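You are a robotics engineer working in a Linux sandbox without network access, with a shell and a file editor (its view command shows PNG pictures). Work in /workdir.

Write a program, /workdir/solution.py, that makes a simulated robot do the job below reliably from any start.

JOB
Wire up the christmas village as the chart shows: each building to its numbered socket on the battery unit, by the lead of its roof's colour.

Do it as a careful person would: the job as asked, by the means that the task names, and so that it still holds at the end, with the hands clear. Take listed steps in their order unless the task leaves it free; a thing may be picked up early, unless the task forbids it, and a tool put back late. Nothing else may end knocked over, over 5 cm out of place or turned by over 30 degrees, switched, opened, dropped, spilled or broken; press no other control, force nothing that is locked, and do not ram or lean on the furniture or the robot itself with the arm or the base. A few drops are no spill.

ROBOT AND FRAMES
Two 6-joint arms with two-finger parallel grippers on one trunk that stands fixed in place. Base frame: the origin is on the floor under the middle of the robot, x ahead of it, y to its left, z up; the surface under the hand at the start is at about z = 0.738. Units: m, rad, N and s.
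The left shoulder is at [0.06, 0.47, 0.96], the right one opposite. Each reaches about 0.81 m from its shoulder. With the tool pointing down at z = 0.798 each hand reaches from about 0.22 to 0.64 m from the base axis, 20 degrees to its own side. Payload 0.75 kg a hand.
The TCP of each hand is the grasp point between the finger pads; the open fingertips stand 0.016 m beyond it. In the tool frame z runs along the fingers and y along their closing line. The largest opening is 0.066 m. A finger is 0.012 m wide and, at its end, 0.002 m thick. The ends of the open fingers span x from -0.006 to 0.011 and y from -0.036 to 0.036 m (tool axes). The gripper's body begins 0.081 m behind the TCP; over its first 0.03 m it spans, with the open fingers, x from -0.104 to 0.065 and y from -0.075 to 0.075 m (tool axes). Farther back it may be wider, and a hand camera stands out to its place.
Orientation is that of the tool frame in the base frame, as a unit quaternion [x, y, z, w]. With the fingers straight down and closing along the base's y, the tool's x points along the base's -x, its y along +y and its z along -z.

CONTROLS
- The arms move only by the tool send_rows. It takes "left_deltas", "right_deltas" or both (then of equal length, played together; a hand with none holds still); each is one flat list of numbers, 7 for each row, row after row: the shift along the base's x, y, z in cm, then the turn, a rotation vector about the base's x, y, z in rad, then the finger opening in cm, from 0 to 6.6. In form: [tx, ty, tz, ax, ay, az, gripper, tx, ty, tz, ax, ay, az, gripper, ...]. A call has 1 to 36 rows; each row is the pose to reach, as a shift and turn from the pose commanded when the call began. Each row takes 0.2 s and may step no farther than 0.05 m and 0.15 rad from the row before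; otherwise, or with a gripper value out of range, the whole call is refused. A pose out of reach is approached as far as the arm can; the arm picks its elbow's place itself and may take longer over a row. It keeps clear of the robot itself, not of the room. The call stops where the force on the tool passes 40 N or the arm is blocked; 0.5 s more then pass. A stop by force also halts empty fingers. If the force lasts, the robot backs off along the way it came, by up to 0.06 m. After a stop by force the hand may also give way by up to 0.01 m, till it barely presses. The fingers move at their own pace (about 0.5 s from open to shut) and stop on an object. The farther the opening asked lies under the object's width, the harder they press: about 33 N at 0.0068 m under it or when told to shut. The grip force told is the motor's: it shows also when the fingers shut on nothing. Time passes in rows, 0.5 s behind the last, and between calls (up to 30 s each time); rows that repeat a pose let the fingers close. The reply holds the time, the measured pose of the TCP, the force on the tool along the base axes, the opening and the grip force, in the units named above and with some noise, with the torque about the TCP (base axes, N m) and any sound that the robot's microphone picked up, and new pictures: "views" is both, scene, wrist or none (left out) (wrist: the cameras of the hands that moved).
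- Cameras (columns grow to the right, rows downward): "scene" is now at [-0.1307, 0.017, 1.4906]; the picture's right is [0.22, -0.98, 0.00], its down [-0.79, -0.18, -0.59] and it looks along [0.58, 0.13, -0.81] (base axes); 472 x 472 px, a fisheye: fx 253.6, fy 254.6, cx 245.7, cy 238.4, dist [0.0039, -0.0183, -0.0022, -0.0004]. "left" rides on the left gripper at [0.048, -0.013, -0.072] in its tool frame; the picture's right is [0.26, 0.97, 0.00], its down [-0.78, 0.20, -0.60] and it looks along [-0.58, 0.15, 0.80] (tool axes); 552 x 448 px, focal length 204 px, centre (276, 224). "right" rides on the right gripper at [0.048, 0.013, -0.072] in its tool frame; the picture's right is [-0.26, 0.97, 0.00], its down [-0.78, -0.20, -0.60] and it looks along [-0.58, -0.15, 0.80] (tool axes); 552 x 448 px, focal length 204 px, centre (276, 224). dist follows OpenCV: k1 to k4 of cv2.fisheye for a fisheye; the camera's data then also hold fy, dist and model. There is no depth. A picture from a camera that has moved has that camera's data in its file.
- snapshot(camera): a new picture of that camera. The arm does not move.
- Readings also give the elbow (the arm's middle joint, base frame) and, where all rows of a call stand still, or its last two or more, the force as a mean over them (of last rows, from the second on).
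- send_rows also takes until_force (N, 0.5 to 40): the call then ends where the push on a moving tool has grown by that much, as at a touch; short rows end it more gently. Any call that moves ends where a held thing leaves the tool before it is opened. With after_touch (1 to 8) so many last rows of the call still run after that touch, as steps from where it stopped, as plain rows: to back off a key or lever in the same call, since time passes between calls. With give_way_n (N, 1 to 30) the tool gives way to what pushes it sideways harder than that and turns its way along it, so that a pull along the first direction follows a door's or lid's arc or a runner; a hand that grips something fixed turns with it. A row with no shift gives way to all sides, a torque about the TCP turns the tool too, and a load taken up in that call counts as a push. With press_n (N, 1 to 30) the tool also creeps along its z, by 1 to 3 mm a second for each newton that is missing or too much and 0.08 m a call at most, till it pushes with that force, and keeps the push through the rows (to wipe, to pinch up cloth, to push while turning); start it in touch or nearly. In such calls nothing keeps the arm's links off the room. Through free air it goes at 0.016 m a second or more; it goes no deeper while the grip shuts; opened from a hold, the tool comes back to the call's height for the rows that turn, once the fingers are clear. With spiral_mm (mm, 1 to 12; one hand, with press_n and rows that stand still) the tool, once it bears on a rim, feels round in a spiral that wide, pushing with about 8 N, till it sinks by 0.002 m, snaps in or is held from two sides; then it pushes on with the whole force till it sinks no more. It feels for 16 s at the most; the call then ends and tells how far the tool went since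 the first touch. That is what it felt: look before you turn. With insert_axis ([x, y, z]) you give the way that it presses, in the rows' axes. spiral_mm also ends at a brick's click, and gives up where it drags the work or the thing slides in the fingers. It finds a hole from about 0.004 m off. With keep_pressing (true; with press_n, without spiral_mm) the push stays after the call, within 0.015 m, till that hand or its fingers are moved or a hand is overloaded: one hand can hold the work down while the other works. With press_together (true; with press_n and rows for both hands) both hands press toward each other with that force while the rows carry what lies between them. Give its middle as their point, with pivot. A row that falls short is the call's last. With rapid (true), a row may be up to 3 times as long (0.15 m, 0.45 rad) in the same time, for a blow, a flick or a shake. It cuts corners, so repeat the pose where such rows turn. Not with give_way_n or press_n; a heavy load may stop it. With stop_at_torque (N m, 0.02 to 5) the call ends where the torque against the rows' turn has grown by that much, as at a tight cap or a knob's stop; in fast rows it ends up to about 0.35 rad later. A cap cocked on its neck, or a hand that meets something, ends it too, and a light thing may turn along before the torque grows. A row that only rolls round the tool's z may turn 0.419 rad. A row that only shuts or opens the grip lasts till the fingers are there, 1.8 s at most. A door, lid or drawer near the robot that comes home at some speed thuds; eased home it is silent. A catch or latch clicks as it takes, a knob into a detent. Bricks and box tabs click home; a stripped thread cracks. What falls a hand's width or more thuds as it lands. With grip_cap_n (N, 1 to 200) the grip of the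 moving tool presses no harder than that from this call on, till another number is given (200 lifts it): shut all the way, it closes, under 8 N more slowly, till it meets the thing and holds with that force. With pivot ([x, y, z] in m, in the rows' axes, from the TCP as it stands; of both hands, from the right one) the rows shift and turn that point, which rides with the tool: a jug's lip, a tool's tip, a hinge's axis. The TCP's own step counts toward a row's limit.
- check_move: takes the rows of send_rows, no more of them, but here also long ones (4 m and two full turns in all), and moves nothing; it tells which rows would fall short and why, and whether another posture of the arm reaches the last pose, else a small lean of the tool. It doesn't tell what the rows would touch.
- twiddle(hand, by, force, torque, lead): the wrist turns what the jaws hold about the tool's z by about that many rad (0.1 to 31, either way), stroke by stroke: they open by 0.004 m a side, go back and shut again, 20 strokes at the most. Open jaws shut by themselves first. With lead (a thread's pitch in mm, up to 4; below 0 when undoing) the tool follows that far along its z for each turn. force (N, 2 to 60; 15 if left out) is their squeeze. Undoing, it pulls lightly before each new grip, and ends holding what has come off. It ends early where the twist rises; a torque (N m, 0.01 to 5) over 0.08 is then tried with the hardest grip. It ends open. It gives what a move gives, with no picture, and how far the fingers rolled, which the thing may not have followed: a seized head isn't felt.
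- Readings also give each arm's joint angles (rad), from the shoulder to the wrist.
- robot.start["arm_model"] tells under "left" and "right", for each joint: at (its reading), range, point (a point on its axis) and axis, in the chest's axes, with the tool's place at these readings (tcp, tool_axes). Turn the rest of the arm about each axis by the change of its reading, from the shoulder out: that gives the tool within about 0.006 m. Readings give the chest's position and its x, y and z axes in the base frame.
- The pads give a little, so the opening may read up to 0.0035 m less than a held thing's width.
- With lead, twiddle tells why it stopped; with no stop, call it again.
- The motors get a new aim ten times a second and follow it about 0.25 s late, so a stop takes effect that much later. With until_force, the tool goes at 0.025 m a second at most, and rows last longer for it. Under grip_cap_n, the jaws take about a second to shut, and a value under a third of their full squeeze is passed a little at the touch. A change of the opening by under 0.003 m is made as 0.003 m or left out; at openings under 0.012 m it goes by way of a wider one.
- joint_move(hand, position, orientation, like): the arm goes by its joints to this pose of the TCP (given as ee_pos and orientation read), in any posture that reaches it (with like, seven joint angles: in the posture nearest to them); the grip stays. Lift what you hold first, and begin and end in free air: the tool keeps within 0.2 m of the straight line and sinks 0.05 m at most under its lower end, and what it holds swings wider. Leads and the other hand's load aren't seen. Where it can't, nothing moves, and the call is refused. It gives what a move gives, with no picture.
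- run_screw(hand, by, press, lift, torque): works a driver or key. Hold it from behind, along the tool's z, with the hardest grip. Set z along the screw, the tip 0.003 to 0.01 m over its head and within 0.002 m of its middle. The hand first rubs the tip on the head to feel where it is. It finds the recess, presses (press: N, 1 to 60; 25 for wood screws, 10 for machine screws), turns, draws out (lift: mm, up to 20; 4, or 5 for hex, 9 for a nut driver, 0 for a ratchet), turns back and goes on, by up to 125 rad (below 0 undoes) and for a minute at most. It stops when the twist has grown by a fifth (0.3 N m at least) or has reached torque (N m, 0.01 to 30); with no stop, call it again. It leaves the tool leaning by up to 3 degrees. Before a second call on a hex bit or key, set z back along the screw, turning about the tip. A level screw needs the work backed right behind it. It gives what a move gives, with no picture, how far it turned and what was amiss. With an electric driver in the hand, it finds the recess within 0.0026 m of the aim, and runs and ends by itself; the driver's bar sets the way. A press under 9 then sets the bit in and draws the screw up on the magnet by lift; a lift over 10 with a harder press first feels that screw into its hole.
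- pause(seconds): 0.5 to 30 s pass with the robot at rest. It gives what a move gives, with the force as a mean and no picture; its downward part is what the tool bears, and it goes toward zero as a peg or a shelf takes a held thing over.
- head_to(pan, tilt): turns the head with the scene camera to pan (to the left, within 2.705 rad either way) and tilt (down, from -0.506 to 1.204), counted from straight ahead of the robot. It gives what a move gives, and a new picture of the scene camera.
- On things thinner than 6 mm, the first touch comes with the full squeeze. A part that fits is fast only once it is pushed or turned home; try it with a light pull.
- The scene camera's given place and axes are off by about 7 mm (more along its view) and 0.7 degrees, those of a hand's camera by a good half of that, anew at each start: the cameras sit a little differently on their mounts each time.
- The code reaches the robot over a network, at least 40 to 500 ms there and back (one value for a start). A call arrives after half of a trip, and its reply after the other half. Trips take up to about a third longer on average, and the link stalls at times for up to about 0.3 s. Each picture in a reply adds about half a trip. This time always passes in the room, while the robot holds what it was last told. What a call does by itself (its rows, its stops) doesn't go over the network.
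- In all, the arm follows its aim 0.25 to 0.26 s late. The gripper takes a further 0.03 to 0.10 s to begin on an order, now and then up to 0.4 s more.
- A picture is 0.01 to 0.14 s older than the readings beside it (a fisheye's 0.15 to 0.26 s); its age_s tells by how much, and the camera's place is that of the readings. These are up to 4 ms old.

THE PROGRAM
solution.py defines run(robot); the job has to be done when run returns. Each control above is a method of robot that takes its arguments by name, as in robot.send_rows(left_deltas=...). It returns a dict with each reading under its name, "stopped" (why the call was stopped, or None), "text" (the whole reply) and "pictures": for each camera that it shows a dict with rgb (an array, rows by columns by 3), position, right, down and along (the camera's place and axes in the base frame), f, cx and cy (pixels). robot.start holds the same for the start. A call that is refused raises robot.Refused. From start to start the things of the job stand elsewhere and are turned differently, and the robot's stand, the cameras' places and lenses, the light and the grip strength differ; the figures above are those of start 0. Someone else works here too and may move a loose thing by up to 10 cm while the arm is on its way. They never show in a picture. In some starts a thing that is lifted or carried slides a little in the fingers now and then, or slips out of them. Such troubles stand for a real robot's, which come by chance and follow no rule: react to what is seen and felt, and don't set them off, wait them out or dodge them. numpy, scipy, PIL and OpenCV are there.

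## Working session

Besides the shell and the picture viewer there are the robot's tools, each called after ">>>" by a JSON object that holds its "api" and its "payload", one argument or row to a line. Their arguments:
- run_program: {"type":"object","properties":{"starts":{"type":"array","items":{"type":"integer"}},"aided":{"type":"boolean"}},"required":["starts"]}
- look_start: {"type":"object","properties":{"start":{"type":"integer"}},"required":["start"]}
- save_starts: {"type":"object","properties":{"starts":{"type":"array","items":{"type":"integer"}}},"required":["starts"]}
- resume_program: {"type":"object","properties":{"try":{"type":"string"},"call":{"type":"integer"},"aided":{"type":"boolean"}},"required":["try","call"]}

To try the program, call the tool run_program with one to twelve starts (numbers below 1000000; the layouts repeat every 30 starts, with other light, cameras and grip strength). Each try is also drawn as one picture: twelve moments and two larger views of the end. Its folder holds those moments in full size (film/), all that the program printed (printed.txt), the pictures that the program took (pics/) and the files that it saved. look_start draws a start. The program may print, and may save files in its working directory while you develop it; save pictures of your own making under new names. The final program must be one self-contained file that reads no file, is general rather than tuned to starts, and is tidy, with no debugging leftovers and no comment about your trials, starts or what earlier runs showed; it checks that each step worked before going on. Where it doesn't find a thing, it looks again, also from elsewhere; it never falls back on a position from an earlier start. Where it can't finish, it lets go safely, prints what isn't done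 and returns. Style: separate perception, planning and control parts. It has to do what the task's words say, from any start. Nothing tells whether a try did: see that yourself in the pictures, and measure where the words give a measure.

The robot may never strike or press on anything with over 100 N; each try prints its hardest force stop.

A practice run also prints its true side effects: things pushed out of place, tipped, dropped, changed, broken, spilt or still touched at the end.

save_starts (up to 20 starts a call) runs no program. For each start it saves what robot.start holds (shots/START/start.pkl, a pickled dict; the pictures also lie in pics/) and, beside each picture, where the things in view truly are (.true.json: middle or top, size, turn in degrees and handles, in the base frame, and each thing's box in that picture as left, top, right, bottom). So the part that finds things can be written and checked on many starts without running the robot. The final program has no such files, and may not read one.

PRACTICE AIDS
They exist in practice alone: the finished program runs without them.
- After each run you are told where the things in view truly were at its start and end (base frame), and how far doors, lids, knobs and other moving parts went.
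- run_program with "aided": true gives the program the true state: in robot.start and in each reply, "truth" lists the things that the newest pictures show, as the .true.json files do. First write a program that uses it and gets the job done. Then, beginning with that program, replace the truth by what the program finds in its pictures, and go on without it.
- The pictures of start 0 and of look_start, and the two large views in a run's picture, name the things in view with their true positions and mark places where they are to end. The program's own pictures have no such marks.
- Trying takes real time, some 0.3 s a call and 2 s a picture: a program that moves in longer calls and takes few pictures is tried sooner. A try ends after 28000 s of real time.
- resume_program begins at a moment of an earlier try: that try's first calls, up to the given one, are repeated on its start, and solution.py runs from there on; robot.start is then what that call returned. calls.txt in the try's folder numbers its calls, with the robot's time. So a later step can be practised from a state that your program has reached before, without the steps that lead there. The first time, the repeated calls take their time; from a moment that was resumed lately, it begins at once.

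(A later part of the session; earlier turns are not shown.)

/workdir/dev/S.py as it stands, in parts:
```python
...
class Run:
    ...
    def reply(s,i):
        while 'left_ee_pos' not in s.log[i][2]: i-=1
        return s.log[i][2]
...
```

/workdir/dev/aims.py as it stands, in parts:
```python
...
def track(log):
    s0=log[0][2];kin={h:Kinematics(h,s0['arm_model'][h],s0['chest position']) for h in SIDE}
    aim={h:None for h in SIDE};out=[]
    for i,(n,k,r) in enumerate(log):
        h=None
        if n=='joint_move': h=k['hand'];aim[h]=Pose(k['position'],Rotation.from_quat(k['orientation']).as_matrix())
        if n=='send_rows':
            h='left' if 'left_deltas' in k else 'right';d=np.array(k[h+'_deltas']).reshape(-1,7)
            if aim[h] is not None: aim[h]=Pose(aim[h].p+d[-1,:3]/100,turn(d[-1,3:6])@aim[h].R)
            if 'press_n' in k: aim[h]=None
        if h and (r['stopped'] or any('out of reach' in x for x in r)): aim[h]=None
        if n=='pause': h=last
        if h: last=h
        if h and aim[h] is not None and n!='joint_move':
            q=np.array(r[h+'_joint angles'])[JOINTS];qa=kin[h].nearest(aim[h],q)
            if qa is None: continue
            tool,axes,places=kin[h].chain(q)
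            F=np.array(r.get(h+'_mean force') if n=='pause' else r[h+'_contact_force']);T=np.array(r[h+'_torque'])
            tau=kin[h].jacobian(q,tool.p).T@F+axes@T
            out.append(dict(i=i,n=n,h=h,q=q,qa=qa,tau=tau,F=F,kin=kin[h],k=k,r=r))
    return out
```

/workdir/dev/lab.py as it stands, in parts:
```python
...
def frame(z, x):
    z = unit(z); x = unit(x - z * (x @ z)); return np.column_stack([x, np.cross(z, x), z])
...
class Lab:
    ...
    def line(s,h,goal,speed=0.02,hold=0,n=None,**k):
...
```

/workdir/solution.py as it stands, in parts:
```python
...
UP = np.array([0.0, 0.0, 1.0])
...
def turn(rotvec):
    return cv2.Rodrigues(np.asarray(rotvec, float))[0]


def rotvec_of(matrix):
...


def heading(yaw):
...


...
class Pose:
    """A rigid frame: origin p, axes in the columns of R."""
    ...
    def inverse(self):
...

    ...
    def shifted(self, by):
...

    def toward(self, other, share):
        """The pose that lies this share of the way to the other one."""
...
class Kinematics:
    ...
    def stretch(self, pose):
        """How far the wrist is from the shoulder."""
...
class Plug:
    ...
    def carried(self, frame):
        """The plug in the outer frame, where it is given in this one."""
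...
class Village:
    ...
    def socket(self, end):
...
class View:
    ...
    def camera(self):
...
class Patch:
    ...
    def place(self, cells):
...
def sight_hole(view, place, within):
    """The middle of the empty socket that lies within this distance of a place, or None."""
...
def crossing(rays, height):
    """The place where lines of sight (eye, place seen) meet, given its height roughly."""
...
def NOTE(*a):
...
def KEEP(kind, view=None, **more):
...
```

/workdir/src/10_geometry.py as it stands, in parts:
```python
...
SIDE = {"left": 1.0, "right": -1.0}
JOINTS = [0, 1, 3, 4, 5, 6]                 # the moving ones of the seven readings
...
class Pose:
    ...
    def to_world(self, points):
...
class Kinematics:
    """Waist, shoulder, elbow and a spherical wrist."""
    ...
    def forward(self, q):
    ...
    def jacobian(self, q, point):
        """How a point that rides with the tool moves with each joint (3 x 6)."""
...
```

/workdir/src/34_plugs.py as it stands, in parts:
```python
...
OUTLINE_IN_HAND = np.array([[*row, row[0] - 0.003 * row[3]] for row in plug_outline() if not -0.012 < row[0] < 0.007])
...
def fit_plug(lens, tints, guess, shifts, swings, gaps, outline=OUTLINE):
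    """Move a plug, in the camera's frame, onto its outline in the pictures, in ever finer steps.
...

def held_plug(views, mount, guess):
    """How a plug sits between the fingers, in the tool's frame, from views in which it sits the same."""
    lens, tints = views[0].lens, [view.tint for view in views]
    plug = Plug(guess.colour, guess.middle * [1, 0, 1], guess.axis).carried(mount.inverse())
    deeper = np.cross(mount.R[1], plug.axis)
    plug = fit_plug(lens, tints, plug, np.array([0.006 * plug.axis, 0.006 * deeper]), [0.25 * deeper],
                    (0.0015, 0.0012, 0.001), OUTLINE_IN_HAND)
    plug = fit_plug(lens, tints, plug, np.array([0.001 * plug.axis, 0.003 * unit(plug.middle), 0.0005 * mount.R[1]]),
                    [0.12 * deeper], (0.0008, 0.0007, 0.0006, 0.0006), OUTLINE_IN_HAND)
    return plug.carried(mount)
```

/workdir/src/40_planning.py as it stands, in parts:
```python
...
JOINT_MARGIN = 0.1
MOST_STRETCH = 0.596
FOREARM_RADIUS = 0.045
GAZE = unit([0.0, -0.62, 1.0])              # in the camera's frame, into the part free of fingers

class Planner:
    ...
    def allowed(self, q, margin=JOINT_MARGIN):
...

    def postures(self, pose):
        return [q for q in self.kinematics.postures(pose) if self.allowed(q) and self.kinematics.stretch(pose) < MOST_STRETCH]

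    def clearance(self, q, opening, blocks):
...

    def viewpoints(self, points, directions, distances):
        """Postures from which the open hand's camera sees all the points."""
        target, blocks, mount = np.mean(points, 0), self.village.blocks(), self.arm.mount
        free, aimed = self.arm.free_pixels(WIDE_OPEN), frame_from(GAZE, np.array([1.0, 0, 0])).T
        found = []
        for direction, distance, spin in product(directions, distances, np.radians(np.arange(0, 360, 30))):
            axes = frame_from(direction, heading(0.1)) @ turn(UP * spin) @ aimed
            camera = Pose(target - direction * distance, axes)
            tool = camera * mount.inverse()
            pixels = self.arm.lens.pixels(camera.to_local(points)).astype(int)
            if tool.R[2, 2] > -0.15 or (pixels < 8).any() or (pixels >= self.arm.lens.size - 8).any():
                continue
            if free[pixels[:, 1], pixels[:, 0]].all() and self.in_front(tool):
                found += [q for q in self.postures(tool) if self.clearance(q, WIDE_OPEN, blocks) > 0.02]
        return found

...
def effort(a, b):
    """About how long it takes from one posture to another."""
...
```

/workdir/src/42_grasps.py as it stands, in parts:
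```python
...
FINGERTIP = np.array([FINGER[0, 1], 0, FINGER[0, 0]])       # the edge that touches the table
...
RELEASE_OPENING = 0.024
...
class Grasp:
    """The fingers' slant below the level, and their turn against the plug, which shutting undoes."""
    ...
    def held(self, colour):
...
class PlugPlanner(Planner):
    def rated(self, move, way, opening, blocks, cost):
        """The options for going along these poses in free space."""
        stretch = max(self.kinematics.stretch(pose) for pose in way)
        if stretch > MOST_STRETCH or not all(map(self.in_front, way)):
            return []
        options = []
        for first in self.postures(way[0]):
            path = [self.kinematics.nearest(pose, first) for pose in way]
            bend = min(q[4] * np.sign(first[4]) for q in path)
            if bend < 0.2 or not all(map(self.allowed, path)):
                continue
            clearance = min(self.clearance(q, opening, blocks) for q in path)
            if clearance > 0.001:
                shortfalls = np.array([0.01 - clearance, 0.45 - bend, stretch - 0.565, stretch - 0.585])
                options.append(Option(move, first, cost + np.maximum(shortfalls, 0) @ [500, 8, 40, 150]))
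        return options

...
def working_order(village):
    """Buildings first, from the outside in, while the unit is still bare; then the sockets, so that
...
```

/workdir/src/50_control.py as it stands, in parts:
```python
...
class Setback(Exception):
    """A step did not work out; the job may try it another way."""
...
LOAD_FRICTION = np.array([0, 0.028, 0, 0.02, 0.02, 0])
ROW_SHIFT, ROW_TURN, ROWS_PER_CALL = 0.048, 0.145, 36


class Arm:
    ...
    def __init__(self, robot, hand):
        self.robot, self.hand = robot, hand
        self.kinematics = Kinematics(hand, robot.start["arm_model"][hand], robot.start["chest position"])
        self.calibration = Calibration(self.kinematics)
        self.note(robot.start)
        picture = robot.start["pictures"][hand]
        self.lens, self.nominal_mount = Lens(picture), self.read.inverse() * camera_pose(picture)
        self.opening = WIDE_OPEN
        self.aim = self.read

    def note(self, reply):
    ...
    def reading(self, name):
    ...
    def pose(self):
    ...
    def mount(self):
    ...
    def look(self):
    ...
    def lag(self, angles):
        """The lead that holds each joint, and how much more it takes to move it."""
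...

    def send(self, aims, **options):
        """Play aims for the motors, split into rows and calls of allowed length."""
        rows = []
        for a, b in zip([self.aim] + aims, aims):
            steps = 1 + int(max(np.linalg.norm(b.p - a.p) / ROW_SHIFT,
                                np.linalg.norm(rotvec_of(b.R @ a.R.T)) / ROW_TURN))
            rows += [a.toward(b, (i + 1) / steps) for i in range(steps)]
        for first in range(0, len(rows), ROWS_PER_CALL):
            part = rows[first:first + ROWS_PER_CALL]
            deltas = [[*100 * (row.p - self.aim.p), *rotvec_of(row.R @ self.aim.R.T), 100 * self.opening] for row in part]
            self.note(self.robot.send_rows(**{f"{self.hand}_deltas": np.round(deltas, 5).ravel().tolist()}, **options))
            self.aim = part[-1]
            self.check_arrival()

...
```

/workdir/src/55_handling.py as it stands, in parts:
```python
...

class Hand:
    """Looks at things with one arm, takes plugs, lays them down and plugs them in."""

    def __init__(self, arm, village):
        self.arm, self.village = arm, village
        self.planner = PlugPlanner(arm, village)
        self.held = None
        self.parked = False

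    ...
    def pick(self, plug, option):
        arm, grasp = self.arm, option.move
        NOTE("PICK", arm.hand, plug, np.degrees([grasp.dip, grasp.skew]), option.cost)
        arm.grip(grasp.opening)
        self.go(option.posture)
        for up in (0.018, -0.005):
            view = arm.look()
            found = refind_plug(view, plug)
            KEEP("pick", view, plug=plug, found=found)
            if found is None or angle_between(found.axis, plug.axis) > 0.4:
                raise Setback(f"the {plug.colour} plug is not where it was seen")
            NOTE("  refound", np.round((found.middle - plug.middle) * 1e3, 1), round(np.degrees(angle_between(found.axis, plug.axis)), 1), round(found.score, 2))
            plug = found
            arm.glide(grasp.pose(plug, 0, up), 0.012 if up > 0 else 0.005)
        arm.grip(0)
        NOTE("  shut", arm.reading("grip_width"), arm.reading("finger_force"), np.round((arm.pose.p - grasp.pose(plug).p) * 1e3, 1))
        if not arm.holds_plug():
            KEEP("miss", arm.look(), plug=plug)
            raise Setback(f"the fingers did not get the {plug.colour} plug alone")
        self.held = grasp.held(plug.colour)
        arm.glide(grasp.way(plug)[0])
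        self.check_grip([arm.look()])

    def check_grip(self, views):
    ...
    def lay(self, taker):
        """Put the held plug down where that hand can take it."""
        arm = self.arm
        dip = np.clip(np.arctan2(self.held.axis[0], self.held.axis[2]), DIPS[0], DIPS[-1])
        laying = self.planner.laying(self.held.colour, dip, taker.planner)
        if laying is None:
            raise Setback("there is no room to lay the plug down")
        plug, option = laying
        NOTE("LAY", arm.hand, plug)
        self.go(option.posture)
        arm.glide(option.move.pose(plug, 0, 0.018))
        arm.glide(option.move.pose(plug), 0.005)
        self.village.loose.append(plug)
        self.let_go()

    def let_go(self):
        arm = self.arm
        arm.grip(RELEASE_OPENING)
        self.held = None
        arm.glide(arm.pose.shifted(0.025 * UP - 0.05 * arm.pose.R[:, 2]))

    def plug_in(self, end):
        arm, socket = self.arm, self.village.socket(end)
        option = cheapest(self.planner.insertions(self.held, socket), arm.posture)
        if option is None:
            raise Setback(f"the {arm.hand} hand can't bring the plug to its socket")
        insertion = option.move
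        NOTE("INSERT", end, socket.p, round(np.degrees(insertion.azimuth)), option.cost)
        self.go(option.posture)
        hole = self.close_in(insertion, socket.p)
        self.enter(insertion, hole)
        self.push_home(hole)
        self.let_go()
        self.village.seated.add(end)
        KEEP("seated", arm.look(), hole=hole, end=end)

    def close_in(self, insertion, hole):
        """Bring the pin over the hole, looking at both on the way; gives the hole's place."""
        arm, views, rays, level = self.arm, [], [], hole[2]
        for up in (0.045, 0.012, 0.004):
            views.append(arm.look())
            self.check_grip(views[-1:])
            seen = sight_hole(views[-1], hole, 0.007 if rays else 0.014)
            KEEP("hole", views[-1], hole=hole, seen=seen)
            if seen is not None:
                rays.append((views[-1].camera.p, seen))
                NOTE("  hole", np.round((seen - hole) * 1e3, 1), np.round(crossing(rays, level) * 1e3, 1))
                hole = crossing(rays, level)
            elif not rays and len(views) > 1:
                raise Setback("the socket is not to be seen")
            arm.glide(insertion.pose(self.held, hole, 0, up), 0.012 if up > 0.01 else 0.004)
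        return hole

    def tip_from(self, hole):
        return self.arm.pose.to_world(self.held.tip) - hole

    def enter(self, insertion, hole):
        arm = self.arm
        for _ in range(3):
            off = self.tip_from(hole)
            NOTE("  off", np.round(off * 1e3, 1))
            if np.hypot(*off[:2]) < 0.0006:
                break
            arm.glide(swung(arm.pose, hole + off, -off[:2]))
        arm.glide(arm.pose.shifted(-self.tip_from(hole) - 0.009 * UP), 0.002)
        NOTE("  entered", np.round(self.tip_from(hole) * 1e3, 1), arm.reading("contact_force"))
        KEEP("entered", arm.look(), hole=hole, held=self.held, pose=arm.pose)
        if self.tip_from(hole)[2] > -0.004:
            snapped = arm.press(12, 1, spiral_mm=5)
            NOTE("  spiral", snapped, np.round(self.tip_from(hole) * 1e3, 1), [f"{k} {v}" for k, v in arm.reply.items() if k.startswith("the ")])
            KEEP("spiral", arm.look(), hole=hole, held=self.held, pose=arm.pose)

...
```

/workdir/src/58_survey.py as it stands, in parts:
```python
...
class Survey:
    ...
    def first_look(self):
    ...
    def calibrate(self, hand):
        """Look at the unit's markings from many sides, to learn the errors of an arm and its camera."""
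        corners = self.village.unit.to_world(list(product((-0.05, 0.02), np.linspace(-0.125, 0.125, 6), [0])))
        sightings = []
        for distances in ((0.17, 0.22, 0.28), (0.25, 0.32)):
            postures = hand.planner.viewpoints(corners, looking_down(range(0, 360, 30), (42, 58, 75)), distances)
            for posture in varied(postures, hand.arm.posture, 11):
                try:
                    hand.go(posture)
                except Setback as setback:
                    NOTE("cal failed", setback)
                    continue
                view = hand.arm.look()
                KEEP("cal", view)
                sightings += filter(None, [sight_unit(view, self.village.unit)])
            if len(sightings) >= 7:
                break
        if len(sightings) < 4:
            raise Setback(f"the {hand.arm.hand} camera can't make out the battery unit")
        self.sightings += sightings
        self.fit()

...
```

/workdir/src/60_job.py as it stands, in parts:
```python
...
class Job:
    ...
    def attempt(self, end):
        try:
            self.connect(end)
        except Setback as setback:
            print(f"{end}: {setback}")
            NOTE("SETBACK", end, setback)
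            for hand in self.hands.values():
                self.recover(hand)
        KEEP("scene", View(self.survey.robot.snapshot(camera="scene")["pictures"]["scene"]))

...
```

```bash
cd /workdir && cat > dev/t.py <<'E'
from aims import *
np.set_printoptions(precision=4)
rows=[];cont=[]
for s in range(4):
    log=pickle.load(open(f'/workdir/dev/l017_{s}.pkl','rb'));s0=log[0][2];kin={h:Kinematics(h,s0['arm_model'][h],s0['chest position']) for h in SIDE}
    for (n0,k0,r0),(n,k,r) in zip(log,log[1:]):
        if 'press_n' in k and 'press_n' in k0 and 'spiral_mm' not in k0:
            h='left' if 'left_deltas' in k else 'right'
            dp=np.subtract(r[h+'_ee_pos'],r0[h+'_ee_pos']);dF=np.subtract(r[h+'_contact_force'],r0[h+'_contact_force'])
            q=np.array(r[h+'_joint angles'])[JOINTS]
            rows.append((kin[h].jacobian(q,kin[h].forward(q).to_world([0,0,.015])),dp,dF,s))
    for d in track(log):
        if d['F'][2]>6: cont.append(d)
print(len(rows),len(cont))
def res(x):
    c=np.exp(x);out=[]
    for J,dp,dF,s in rows:
        aim=dp-J@(c*(J.T@dF))
        out+=list(aim[:2]*1e3/3)
    return np.r_[out,(x-np.log([.01,.004,.008,.012,.02,.07]))*[1,3,3,1,1,1]]
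f=least_squares(res,np.log([.01,.004,.008,.012,.02,.07]),loss='soft_l1');c=np.exp(f.x);print(c,np.median(abs(f.fun))*3)
for J,dp,dF,s in rows[:12]: print(np.round(dp*1e3,1),np.round(dF,1),np.round((dp-J@(c*(J.T@dF)))*1e3,1))
arm=object.__new__(Arm)
for d in cont[:40]:
    arm.kinematics=d['kin'];sag,_=arm.lag(d['q'])
    print(d['i'],np.round((d['qa']-d['q']-sag)*1e3).astype(int),np.round(d['tau'],2),d['F'])
E
cd dev && python3 t.py
```

```text
94 235
[0.0016 0.0033 0.0027 0.0234 0.0042 0.07  ] 1.0034581700543104
[ 4.7  1.6 -5. ] [3.  2.8 2.1] [  2.3  -1.5 -11.1]
[ 1.4  0.8 -2.1] [-7.2 -6.3  8.6] [ 0.9 -0.1 -7.7]
[ 0.4  0.5 -0.1] [-1.7 -0.2  1.1] [ 0.8 -0.1 -0.8]
[ 1.5  2.2 -0.1] [-3.2 -4.2  6.7] [-0.2  1.1 -6.2]
[ 5.8  3.3 -4.4] [4.7 6.  2. ] [  2.3  -0.2 -14.8]
[ 4.5  0.9 -8.7] [-5.7 -7.8  5.8] [  4.5   0.3 -13.4]
[ 0.8  1.3 -0.2] [-2.8 -5.9  6. ] [-1.5  0.3 -8.1]
[0.1 0.3 0. ] [-2.6 -3.7  3.1] [-0.2 -0.2 -3.1]
[ 0.4  0.2 -0.1] [-0.2 -1.6  1.6] [-0.9  1.5 -2.3]
[ 0.6  0.1 -0.7] [-3.4  1.4  3.6] [ 0.3 -0.9 -2.8]
[ 0.7  0.2 -0.6] [-3.9  1.5  5.3] [-0.5 -0.7 -4.6]
[ 2.3  1.5 -4.7] [ 4.8 -0.9 -1.1] [-0.2  2.7 -7. ]
116 [  5  25  -9  12 -22 -21] [-0.68 -5.2   1.51 -0.46  3.09  0.19] [-5.5  8.5 24.1]
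131 [  7  23  -9  10 -29   3] [-0.72 -4.63  1.82 -0.61  2.89  0.21] [-5.5  8.9 22.7]
146 [ 10  21 -10   3 -12  -2] [-0.88 -3.87  1.44 -0.38  1.05  0.05] [-4.2 10.1 15.3]
147 [  1  19 -10   6 -19  -1] [ 0.19 -3.79  0.74 -0.3   1.35  0.03] [-4.8  6.  13.7]
169 [ 13  19 -11  11 -15  -4] [-0.78 -4.84  1.86 -0.34  1.08  0.06] [-9.5  9.3 19.1]
170 [  1  16 -11  -1 -22   5] [ 0.08 -4.25  0.48 -0.21  1.29  0.09] [-6.3  4.2 14.9]
191 [  0  19  -6   8 -20 -11] [ 0.18 -3.49  0.91 -0.06  2.17  0.12] [-7.8  3.8 11.7]
192 [  0  19  -8   1 -20  -7] [ 0.86 -3.04  0.67  0.09  2.01  0.07] [-6.7  1.7 10. ]
209 [  5  23  -3  17   1 -19] [-0.33 -3.35 -0.57  0.09 -0.32  0.04] [-4.1  3.3  7.5]
219 [  6  37   0  -7 -32  -3] [-0.17 -7.75 -0.44  0.49  3.2   0.03] [-10.7   6.7  20.7]
220 [  4  36   0 -11 -30  -3] [ 0.5  -7.09 -0.67  0.69  3.02 -0.11] [-9.3  4.6 18.4]
233 [  8  20  -7  -7 -15  -6] [-0.05 -2.93  0.28  0.27  1.91  0.15] [-4.   2.6  9.5]
234 [  8  18  -7   0 -22  -6] [-0.2  -3.89  0.3   0.23  2.43  0.03] [-5.2  3.9 12.3]
269 [  7  24  -9   1 -11  -7] [-1.04 -3.91  0.49 -0.17  1.93  0.07] [-4.9 -7.  12.4]
270 [  7  20  -4  -1 -19  -3] [ 0.58 -3.73  0.56  0.25  2.13  0.08] [-6.5 -3.7 11.9]
292 [ 11  22  -9   1 -18  -3] [-0.75 -3.77  0.57 -0.09  1.89  0.12] [-5.7 -5.8 12.4]
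293 [  9  22  -9  -4 -20  -5] [-0.2  -3.8   0.15  0.12  1.84  0.03] [-4.9 -4.  11.7]
300 [  2  20  -7   4 -10  -5] [-0.17 -2.28  0.68 -0.11  1.27 -0.03] [-4.8 -3.4  8. ]
314 [ -3  22 -13  -9 -15   3] [-0.25 -4.09  0.84 -0.24  1.19  0.1 ] [-5.1 -7.  14.8]
315 [ -8  22 -10  -1 -15   1] [ 0.79 -3.88  1.02 -0.39  1.52  0.06] [-7.  -5.2 14.1]
336 [  2  22 -16  -6 -12   2] [-0.49 -4.2   1.12 -0.31  1.59  0.05] [-6.6 -7.9 15. ]
337 [  0  18 -11  -6 -14   4] [ 0.44 -2.76  0.81 -0.22  1.33  0.05] [-5.3 -3.7 10. ]
358 [ 11  25 -11  -3 -15   1] [-0.86 -5.1   0.43 -0.11  2.12  0.07] [-2.7 -9.3 16.5]
359 [  8  24  -9   1 -19  -1] [-0.45 -4.84  0.47 -0.03  2.23  0.08] [-3.2 -8.4 15.8]
380 [  8  24  -8   7 -20  -9] [-0.92 -4.07  0.88 -0.25  2.25  0.13] [-3.2 -8.4 14.7]
381 [  8  20  -8   4 -25  -9] [ 0.03 -3.77  0.8   0.01  2.3   0.08] [-4.3 -6.  13.5]
404 [  8  17 -11   7 -19  -5] [-0.59 -4.64  2.35 -0.2   0.94  0.08] [-10.9   8.7  19.4]
405 [-11  15  -8  -5 -19   5] [ 0.74 -3.69  0.63 -0.38  1.13  0.04] [-6.9  2.2 13.3]
426 [ 4 18 -8  2 -6 -6] [-0.36 -4.21  1.02 -0.16  0.86  0.08] [-5.6  8.4 14.6]
427 [-10  15  -4   6 -13  -2] [ 0.52 -3.29 -0.04 -0.16  1.    0.06] [-4.1  3.2 10. ]
450 [ -1  24 -10  10  -9  -7] [-0.42 -4.09  2.23 -0.6   1.33  0.09] [ -7.2 -10.2  18.2]
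451 [ -8  23 -12   5 -14  -5] [ 1.01 -3.77  0.53 -0.38  1.78  0.05] [-5.7 -2.7 14. ]
464 [ 3 24 -9  2 -4  5] [ 0.19 -3.31  0.08 -0.05  0.82 -0.07] [-5.2 -5.4  8.3]
507 [  8  18  -1   2 -16 -13] [-0.61 -4.    0.52 -0.04  2.    0.12] [-5.9 -5.2 13.3]
508 [  6  17   4   0 -20 -13] [ 0.24 -2.97  0.3   0.15  1.63  0.05] [-4.6 -2.2  9.6]
573 [  9  26  -8  12 -14 -16] [-1.36 -5.15  1.37 -0.41  2.33  0.17] [ -2.4 -12.7  18.9]
574 [  7  21  -1   9 -19 -13] [ 0.33 -4.28  0.75 -0.1   2.16  0.06] [-4.2 -7.1 14.8]
621 [ 17  22 -12   4 -23 -12] [-1.6  -5.27  1.12 -0.43  2.91  0.23] [-3.9 10.2 22.6]
622 [ 17  21 -14   9 -32   0] [-0.72 -4.42  2.05 -0.65  3.19  0.09] [-6.4  9.2 20.9]
658 [  5  19  -6   3 -18  -2] [ 0.03 -2.89  0.83  0.05  2.2   0.14] [-5.3  2.3 10.9]
```

```bash
cd /workdir && cat > dev/t.py <<'E'
from aims import *
import re
for s in range(4):
    log=pickle.load(open(f'/workdir/dev/l017_{s}.pkl','rb'));line=''
    for l in open(f'/workdir/runs/017_start{s}/notes.txt'):
        m=re.match(r'\[(\d+) ',l)
        if not m: continue
        i=int(m[1])
        if 'PICK' in l:
            if line.count('|')>2: print(line)
            h=l.split()[3];c=re.search(r"colour='(\w+)'",l)[1];line=f'{s} {i} {h[0]} {c[:3]} '+re.findall(r'\[[^\[\]]*\]',l)[-1]
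        if ' shut ' in l: line+=' w'+l.split()[3][2:]+' '+re.findall(r'\[[^\[\]]*\]',l)[-1]
        if ' held ' in l:
            j=i
            while h+'_ee_pos' not in log[j][2]: j-=1
            p=np.array(log[j][2][h+'_ee_pos']);T=[t for t in log[i][2].get('truth',[]) if t['name']==c+' plug' and np.linalg.norm(t['centre']-p)<.04]
            line+=f" |{T[0]['tilt'] if T else '?'} {float(l.split()[-2]):.0f}"
E
cd dev && python3 t.py
```

```text
Traceback (most recent call last):
  File "/workdir/dev/t.py", line 17, in <module>
    line+=f" |{T[0]['tilt'] if T else '?'} {float(l.split()[-2]):.0f}"
                                            ~~~~~^^^^^^^^^^^^^^^
ValueError: could not convert string to float: 'measured'
```

```bash
cd /workdir/dev && sed -i "s/if ' held ' in l/if '  held \[' in l/" t.py && python3 t.py | awk 'NR%2==0' | head -48
```

```text
0 226 l yel [48.  0.] w01 [-0.3  1.4  0.4] |90 53 |5 42 |6 53
0 500 r pur [48.  0.] w0099 [3.5 2.2 1.5] |89 55 |? 43 |? 41 |? 42
0 614 l red [48.  0.] w0104 [-1.9  1.4  1.3] |89 35 |12 40 |8 46 |2 43 |8 30
0 852 l blu [48.  0.] w01 [ 1.2 -1.8 -0.1] |89 50 |2 46 |1 46 |1 46 |67 42
1 183 l yel [48.  0.] w0103 [ 1.1 -2.   1. ] |89 48 |0 46 |2 41 |7 40
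1 369 l blu [57. 26.] w0103 [-2.2  0.9  1. ] |89 57 |1 62 |5 57 |0 56
1 500 l red [ 48. -13.] w0103 [-0.6 -2.   1.2] |89 54 |7 50 |2 49 |2 49 |37 46
1 568 r pur [48.  0.] w0101 [1.4 0.2 1.2] |? 54 |88 52 |88 48 |88 53 |88 53
1 694 r gre [48.  0.] w0099 [-0.3 -0.8  1.3] |89 60 |12 44 |4 44 |3 46
2 186 l yel [48.  0.] w0099 [ 2.9 -2.3  0.7] |89 50 |2 42 |6 49 |1 41
2 265 r pur [48.  0.] w0102 [2.4 2.4 1.5] |89 54 |7 46 |2 48 |1 44 |56 57
2 344 r ora [48.  0.] w0102 [4.3 1.5 1.5] |90 44 |4 35 |13 45 |3 37 |59 53
2 855 l blu [48.  0.] w0102 [-1.5 -0.6  0.9] |90 44 |4 45 |3 44
3 112 l red [48.  0.] w0099 [-0.2 -1.6  2. ] |89 51 |5 48 |1 46 |2 45 |65 62
3 241 l yel [48.  0.] w0103 [ 1.4 -1.5  0.7] |89 50 |2 45 |3 45 |2 42 |57 52
3 351 r ora [48.  0.] w0099 [0.1 2.2 2.6] |89 54 |6 49 |2 47 |4 47 |10 49
3 470 l blu [48.  0.] w0099 [ 1.4 -1.1  1. ] |90 45 |3 46 |2 48 |1 46 |63 54
3 556 l red [48. 26.] w0099 [0.8 0.2 2.3] |90 46 |3 45 |4 47 |1 47
3 876 r gre [48.  0.] w011 [1.5 6.6 2.4] |85 65 |26 64 |25 52 |13 49
```

```bash
cd /workdir && cat dev/ed.py && cat > dev/e.py <<'E'
import sys;sys.path.insert(0,'/workdir/dev')
p='/workdir/src/50_control.py';s=open(p).read()
s=s.replace('''ROW_SHIFT, ROW_TURN, ROWS_PER_CALL''','''COMPLIANCE = np.array([0.009, 0.005, 0.008, 0.02, 0.009, 0.08])         # and against a torque, per N m
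ROW_SHIFT, ROW_TURN, ROWS_PER_CALL''',1)
s=s.replace('''        self.aim = self.read
''','''        self.aim, self.push = self.read, 0.0
''')
i=s.index('    def send(self')
s=s[:i]+'''    def strain(self, angles):
        """The lead of each joint that makes the fingertips bear straight down with one newton."""
        tip = self.kinematics.forward(angles).to_world(FINGERTIP)
        return -COMPLIANCE * self.kinematics.jacobian(angles, tip)[2]

    def send(self, aims):
        """Play aims for the motors, split into rows and calls of allowed length."""
        rows = []
        for a, b in zip([self.aim] + aims, aims):
            steps = 1 + int(max(np.linalg.norm(b.p - a.p) / ROW_SHIFT,
                                np.linalg.norm(rotvec_of(b.R @ a.R.T)) / ROW_TURN))
            rows += [a.toward(b, (i + 1) / steps) for i in range(steps)]
        for first in range(0, len(rows), ROWS_PER_CALL):
            part = rows[first:first + ROWS_PER_CALL]
            deltas = [[*100 * (row.p - self.aim.p), *rotvec_of(row.R @ self.aim.R.T), 100 * self.opening] for row in part]
            self.note(self.robot.send_rows(**{f"{self.hand}_deltas": np.round(deltas, 6).ravel().tolist()}))
            self.aim = part[-1]
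            self.check_arrival()

    def check_arrival(self):
        trouble = self.reply["stopped"] or next((key for key in self.reply if "out of reach" in key), None)
        if trouble:
            NOTE("TROUBLE", trouble, self.reading("contact_force"))
            self.aim, self.push = self.kinematics.forward(self.angles + self.lag(self.angles)[0]), 0.0
            raise Setback(f"the {self.hand} arm did not arrive: {trouble}")

    def swing(self, posture):
        """Let the robot find its own way by the joints: only so can the wrist bend to its other side."""
        angles = posture - self.calibration.offsets
        sag, friction = self.lag(angles)
        angles = angles + sag + 0.8 * friction * np.sign(angles - self.angles)
        aim = self.kinematics.forward(angles)
        try:
            self.note(self.robot.joint_move(hand=self.hand, position=aim.p.tolist(),
                                            orientation=Rotation.from_matrix(aim.R).as_quat().tolist(),
                                            like=np.insert(angles, 2, 0).tolist()))
        except self.robot.Refused as refusal:
            raise Setback(f"the {self.hand} arm can't go there: {refusal}") from None
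        self.aim, self.push = aim, 0.0
        self.check_arrival()
        self.note(self.robot.pause(seconds=0.5))

    def travel(self, path):
        """Go with even joint motion from one posture to the next."""
        stops = [self.angles] + [posture - self.calibration.offsets for posture in path]
        if min(q[4] * np.sign(stops[0][4]) for q in stops) < LEAST_BEND / 2:
            for posture in path:
                self.swing(posture)
            return
        aims = []
        for a, b in zip(stops, stops[1:]):
            for angles in np.linspace(a, b, 2 + int(effort(a, b) / 0.13))[1:]:
                sag, friction = self.lag(angles)
                aims.append(self.kinematics.forward(angles + sag + 0.8 * friction * np.sign(b - a)))
        self.push = 0.0
        self.send(aims + aims[-1:] * 2)

    def glide(self, goal, pace=0.012, push=0.0):
        """Go straight to a pose near by, at so many metres a row, and bear down with so many newtons."""
        start, nearest = self.pose, self.kinematics.nearest
        count = 1 + int(max(np.linalg.norm(goal.p - start.p) / pace, np.linalg.norm(rotvec_of(goal.R @ start.R.T)) / 0.07))
        path = [nearest(start.toward(goal, k / count), self.posture) for k in range(count + 1)]
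        if any(q is None for q in path):
            raise Setback(f"it is out of the {self.hand} arm's reach")
        aimed, (sag, friction) = nearest(self.aim, self.angles), self.lag(self.angles)
        lead = np.zeros(6) if aimed is None else aimed - self.angles - sag - self.push * self.strain(self.angles)
        lead, moving = np.clip(lead, -1.3 * friction, 1.3 * friction), np.ptp(path, axis=0) > 0.0006
        aims = []
        for before, q in zip(path, path[1:]):
            angles = self.angles + q - path[0]
            (sag, friction), strain = self.lag(angles), push * self.strain(angles)
            direction = np.sign(np.where(moving, q - before, np.round(strain / 0.004)))
            lead = np.where(direction != 0, direction * np.maximum(friction, direction * lead), lead)
            aims.append(self.kinematics.forward(angles + sag + lead + strain))
        self.push = push
        self.send(aims + aims[-1:] * 2)
        NOTE("  glide", push, np.round((goal.p - start.p) * 1e3, 1), np.round((self.pose.p - goal.p) * 1e3, 1), self.reading("mean force"), self.reply.get("heard") or "")

    def touch_down(self, goal, within):
        """Lower the hand to about a pose, in small steps, till it rests lightly on something."""
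        self.glide(goal.shifted(within * UP), 0.005)
        for _ in range(3 + int(2 * within / 0.003)):
            height = self.pose.p[2]
            self.glide(Pose(np.r_[goal.p[:2], height - 0.003], goal.R), 0.002)
            if self.reading("mean force")[2] > 4.5 or height - self.pose.p[2] < 0.001:
                height = self.pose.p[2]
                self.glide(self.pose, push=LIGHT_PUSH)
                if height - self.pose.p[2] < 0.0025:
                    return
        raise Setback(f"the {self.hand} hand felt nothing under it")

    def grip(self, opening):
        self.opening = opening
        self.send([self.aim] * 3)

    def heard_snap(self):
        return "snap" in str(self.reply.get("heard"))

    def holds_plug(self):
        return self.opening == 0 and abs(self.reading("grip_width") - 0.0108) < 0.002
'''
s=s.replace("0.048, 0.145, 36\n","0.048, 0.145, 36\nLIGHT_PUSH = 2.5\n")
open(p,'w').write(s)

p='/workdir/src/40_planning.py';s=open(p).read()
s=s.replace('''MOST_STRETCH = 0.596
''','''MOST_STRETCH = 0.596
LEAST_BEND = 0.25                           # rows can't follow a wrist that is nearly straight
''')
s=s.replace('''    def postures(self, pose):
        return [q for q in self.kinematics.postures(pose) if self.allowed(q) and self.kinematics.stretch(pose) < MOST_STRETCH]
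''','''    def postures(self, pose, any_bend=False):
        return [q for q in self.kinematics.postures(pose) if self.allowed(q) and (any_bend or q[4] > LEAST_BEND)
                and self.kinematics.stretch(pose) < MOST_STRETCH]
''')
s=s.replace("def viewpoints(self, points, directions, distances):","def viewpoints(self, points, directions, distances, any_bend=False):")
s=s.replace("for q in self.postures(tool) if","for q in self.postures(tool, any_bend) if")
open(p,'w').write(s)

p='/workdir/src/42_grasps.py';s=open(p).read()
s=s.replace('''            bend = min(q[4] * np.sign(first[4]) for q in path)
            if bend < 0.2 or''','''            bend = min(q[4] for q in path)
            if bend < LEAST_BEND or''')
open(p,'w').write(s)

p='/workdir/src/58_survey.py';s=open(p).read()
s=s.replace("(42, 58, 75)), distances)","(42, 58, 75)), distances, True)")
open(p,'w').write(s)

p='/workdir/src/34_plugs.py';s=open(p).read()
i=s.index('def held_plug')
s=s[:i]+'''def held_plug(views, mount, guess):
    """How far a plug of known slant sticks out of the fingers, in the tool's frame."""
    lens, tints = views[0].lens, [view.tint for view in views]
    plug = guess.carried(mount.inverse())
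    plug = fit_plug(lens, tints, plug, np.array([0.008 * plug.axis, 0.0025 * mount.R[1]]), np.zeros((0, 3)),
                    (0.0015, 0.0012, 0.0009, 0.0007, 0.0006, 0.0006), OUTLINE_IN_HAND)
    return plug.carried(mount)
'''
open(p,'w').write(s)

p='/workdir/src/55_handling.py';s=open(p).read()
s=s.replace('''        for up in (0.018, -0.005):
''','''        for near in (False, True):
''').replace('''            arm.glide(grasp.pose(plug, 0, up), 0.012 if up > 0 else 0.005)
''','''            if not near:
                arm.glide(grasp.pose(plug, 0, 0.018))
        arm.touch_down(grasp.pose(plug), 0.005)
''').replace('''        self.held = grasp.held(plug.colour)
''','''        self.held = Grasp(np.arcsin(-arm.pose.R[2, 2])).held(plug.colour)
''')
i=s.index('        hole = self.close_in(')
s=s[:i]+'''        hole = self.close_in(insertion, socket.p)
        for _ in range(4):
            hole, level = self.land(insertion, hole)
            if self.slide_in(insertion, hole, level):
                break
            arm.glide(arm.pose.shifted(0.008 * UP), 0.004)
        else:
            raise Setback("the pin did not find the socket")
        self.push_home(hole, level)
        self.let_go()
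        self.village.seated.add(end)
        KEEP("seated", arm.look(), hole=hole, end=end)

    def close_in(self, insertion, hole):
        """Bring the pin near the hole, looking at both on the way; gives the hole's place."""
        arm, views, rays, level = self.arm, [], [], hole[2]
        for back, up in ((0, 0.045), (-OVERSHOOT, 0.012), (None, None)):
            views.append(arm.look())
            self.check_grip(views[-1:])
            seen = sight_hole(views[-1], hole, 0.007 if rays else 0.014)
            KEEP("hole", views[-1], hole=hole, seen=seen)
            if seen is not None:
                rays.append((views[-1].camera.p, seen))
                NOTE("  hole", np.round((seen - hole) * 1e3, 1), np.round(crossing(rays, level) * 1e3, 1))
                hole = crossing(rays, level)
            elif not rays and len(views) > 1:
                raise Setback("the socket is not to be seen")
            if up:
                arm.glide(insertion.pose(self.held, hole, back, up))
        return hole

    def tip_from(self, hole):
        return self.arm.pose.to_world(self.held.tip) - hole

    def land(self, insertion, hole):
        """Set the pin down just behind the hole. Gives the hole as it is seen from there, on the pin's level."""
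        arm = self.arm
        arm.touch_down(insertion.pose(self.held, hole, -OVERSHOOT), 0.004)
        view = arm.look()
        self.check_grip([view])
        level = hole[2] + self.tip_from(hole)[2]
        eye = view.camera.p
        expected = eye + (hole - eye) * (level - eye[2]) / (hole[2] - eye[2])
        seen = sight_hole(view, expected, 0.006)
        NOTE("  LANDED", np.round(self.tip_from(hole) @ turn(UP * insertion.azimuth) * 1e3, 1), None if seen is None else np.round(self.tip_from(seen) @ turn(UP * insertion.azimuth) * 1e3, 1))
        KEEP("landed", view, hole=hole, seen=seen, held=self.held, pose=arm.pose, azimuth=insertion.azimuth)
        return hole, level

    def slide_in(self, insertion, hole, level):
        """Draw the pin over the hole; tells whether it has dropped in."""
        arm, along = self.arm, heading(insertion.azimuth)
        for _ in range(10):
            off = self.tip_from(hole) * [1, 1, 0]
            if off @ along < -OVERSHOOT:
                break
            arm.glide(arm.pose.shifted((off @ along - 0.002) * along - off), 0.001, LIGHT_PUSH)
            NOTE("  slid", np.round(self.tip_from(np.r_[hole[:2], level]) @ turn(UP * insertion.azimuth) * 1e3, 1))
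            if self.sunk(level) > 0.0015:
                for push in (4, 4):
                    arm.glide(arm.pose, push=push)
                    NOTE("  sink", np.round(self.tip_from(np.r_[hole[:2], level]) @ turn(UP * insertion.azimuth) * 1e3, 1))
                if self.sunk(level) > 0.0045:
                    KEEP("entered", arm.look(), hole=hole, held=self.held, pose=arm.pose)
                    return True
        KEEP("missed", arm.look(), hole=hole, held=self.held, pose=arm.pose)
        return False

    def sunk(self, level):
        return level - self.arm.pose.to_world(self.held.tip)[2]

    def push_home(self, hole, level):
        arm = self.arm
        for push in range(7, 32, 3):
            arm.glide(arm.pose, push=push)
            NOTE("  press", push, np.round(self.tip_from(np.r_[hole[:2], level]) * 1e3, 1))
            if arm.heard_snap() or self.sunk(level) > 0.016:
                break
        snapped = arm.heard_snap()
        arm.glide(arm.pose, push=1)
        NOTE("  HOME", snapped, push, round(self.sunk(level) * 1e3, 1))
        KEEP("home", arm.look(), hole=hole, held=self.held, pose=arm.pose)
        if not snapped:
            raise Setback("the plug did not go home")
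'''
s=s.replace('''class Hand:''','''OVERSHOOT = 0.006


class Hand:''')
s=s.replace('''        arm.grip(RELEASE_OPENING)
''','''        arm.glide(arm.pose)
        arm.grip(RELEASE_OPENING)
''')
s=s.replace("arm.glide(option.move.pose(plug), 0.005)","arm.touch_down(option.move.pose(plug), 0.005)")
open(p,'w').write(s)
E
python3 dev/e.py; cat > dev/x2.py <<'E'

def _some(self):
    self.survey.first_look()
    for end in working_order(self.village)[:5]:
        self.attempt(end)
        if any(h.held for h in self.hands.values()): break
Job.run = _some
E
sed -i 's/            print(f"{end}: {setback}")//' src/60_job.py; dev/build.sh && cat dev/x2.py >> solution.py
```

```text
def sub(f,old,new,n=1):
    f='/workdir/'+f;s=open(f).read();assert s.count(old)>=1,(f,old);assert n!=1 or s.count(old)==1,('many',f,old);open(f,'w').write(s.replace(old,new))
def between(f,a,b,new):
    f='/workdir/'+f;s=open(f).read();i=s.index(a);j=s.index(b,i+1) if b else len(s);open(f,'w').write(s[:i]+new+s[j:])
1785 lines
```

>>> {"api": "run_program", "payload": {
  "starts": [0,1],
  "aided": true
}}

```text
start 0: the program ran to its end; ended at 1265 s after 671 calls; force stops 0; side effects: none; picture: runs/019_start0/film.png
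truly, at the start (base frame, m): red lead middle [0.354, 0.387, 0.74]; red plug middle [0.287, 0.242, 0.744], turned 162.0 degrees; red plug middle [0.323, 0.231, 0.744], turned 162.0 degrees; blue lead middle [0.303, 0.279, 0.741]; blue plug middle [0.289, 0.14, 0.744], turned 178.0 degrees; blue plug middle [0.328, 0.138, 0.744], turned 178.0 degrees; yellow lead middle [0.465, 0.38, 0.74]; yellow plug middle [0.438, 0.239, 0.744], turned 176.0 degrees; yellow plug middle [0.474, 0.236, 0.744], turned 176.0 degrees; green lead middle [0.317, -0.203, 0.74]; green plug middle [0.246, -0.078, 0.744], turned 23.0 degrees; green plug middle [0.281, -0.064, 0.744], turned 23.0 degrees; orange lead middle [0.329, -0.306, 0.741]; orange plug middle [0.339, -0.164, 0.744], turned -15.0 degrees; orange plug middle [0.38, -0.17, 0.744], turned -5.0 degrees; purple lead middle [0.443, -0.313, 0.74]
truly, at the end (base frame, m): red lead middle [0.379, 0.431, 0.74]; blue lead middle [0.456, 0.345, 0.754]; yellow lead middle [0.478, 0.313, 0.743]; yellow plug middle [0.399, 0.231, 0.748], turned 107.0 degrees; green lead middle [0.317, -0.203, 0.74]; green plug middle [0.246, -0.078, 0.744], turned 23.0 degrees; green plug middle [0.281, -0.064, 0.744], turned 23.0 degrees; orange lead middle [0.433, -0.279, 0.742]; orange plug middle [0.338, -0.157, 0.744], turned 36.0 degrees; orange plug middle [0.402, -0.179, 0.744], turned 30.0 degrees; purple lead middle [0.424, -0.334, 0.74]; purple plug middle [0.463, -0.241, 0.744], turned -5.0 degrees; purple plug middle [0.455, -0.156, 0.744], turned 21.0 degrees; model inn middle [0.576, -0.172, 0.798], turned -90.0 degrees; model mill middle [0.575, -0.315, 0.802], turned -86.0 degrees; model school middle [0.576, -0.031, 0.793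], turned -73.0 degrees

start 1: the program ran to its end; ended at 1152 s after 608 calls; force stops 0; side effects: none; picture: runs/019_start1/film.png
truly, at the start (base frame, m): red lead middle [0.264, 0.224, 0.743]; red plug middle [0.221, 0.071, 0.747], turned 171.0 degrees; red plug middle [0.258, 0.065, 0.747], turned 171.0 degrees; blue lead middle [0.407, 0.24, 0.743]; blue plug middle [0.353, 0.122, 0.747], turned 138.0 degrees; blue plug middle [0.382, 0.096, 0.747], turned 138.0 degrees; yellow lead middle [0.46, 0.223, 0.743]; yellow plug middle [0.426, 0.083, 0.747], turned 173.0 degrees; yellow plug middle [0.462, 0.078, 0.747], turned 173.0 degrees; green lead middle [0.29, -0.464, 0.743]; green plug middle [0.234, -0.332, 0.747], turned 16.0 degrees; green plug middle [0.27, -0.321, 0.747], turned 16.0 degrees; orange lead middle [0.351, -0.429, 0.743]; orange plug middle [0.322, -0.288, 0.747], turned 4.0 degrees; orange plug middle [0.359, -0.286, 0.747], turned 1.0 degrees; purple lead middle [0.384, -0.487, 0.744]
truly, at the end (base frame, m): red lead middle [0.319, 0.255, 0.743]; blue lead middle [0.476, 0.086, 0.76]; blue plug middle [0.473, -0.041, 0.752], turned 113.0 degrees; yellow lead middle [0.464, 0.151, 0.749]; yellow plug middle [0.326, 0.069, 0.749], turned 102.0 degrees; green lead middle [0.28, -0.466, 0.743]; green plug middle [0.27, -0.321, 0.747], turned 16.0 degrees; orange lead middle [0.433, -0.322, 0.754]; orange plug middle [0.321, -0.286, 0.747], turned 32.0 degrees; orange plug middle [0.384, -0.324, 0.747], turned -112.0 degrees; purple lead middle [0.404, -0.502, 0.743]; purple plug middle [0.457, -0.405, 0.747], turned -6.0 degrees; purple plug middle [0.437, -0.331, 0.747], turned -12.0 degrees;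 battery unit middle [0.382, -0.113, 0.759], turned -80.0 degrees; model inn middle [0.536, -0.333, 0.801], turned -90.0 degrees; model school middle [0.551, -0.204, 0.796], turned -88.0 degrees
```

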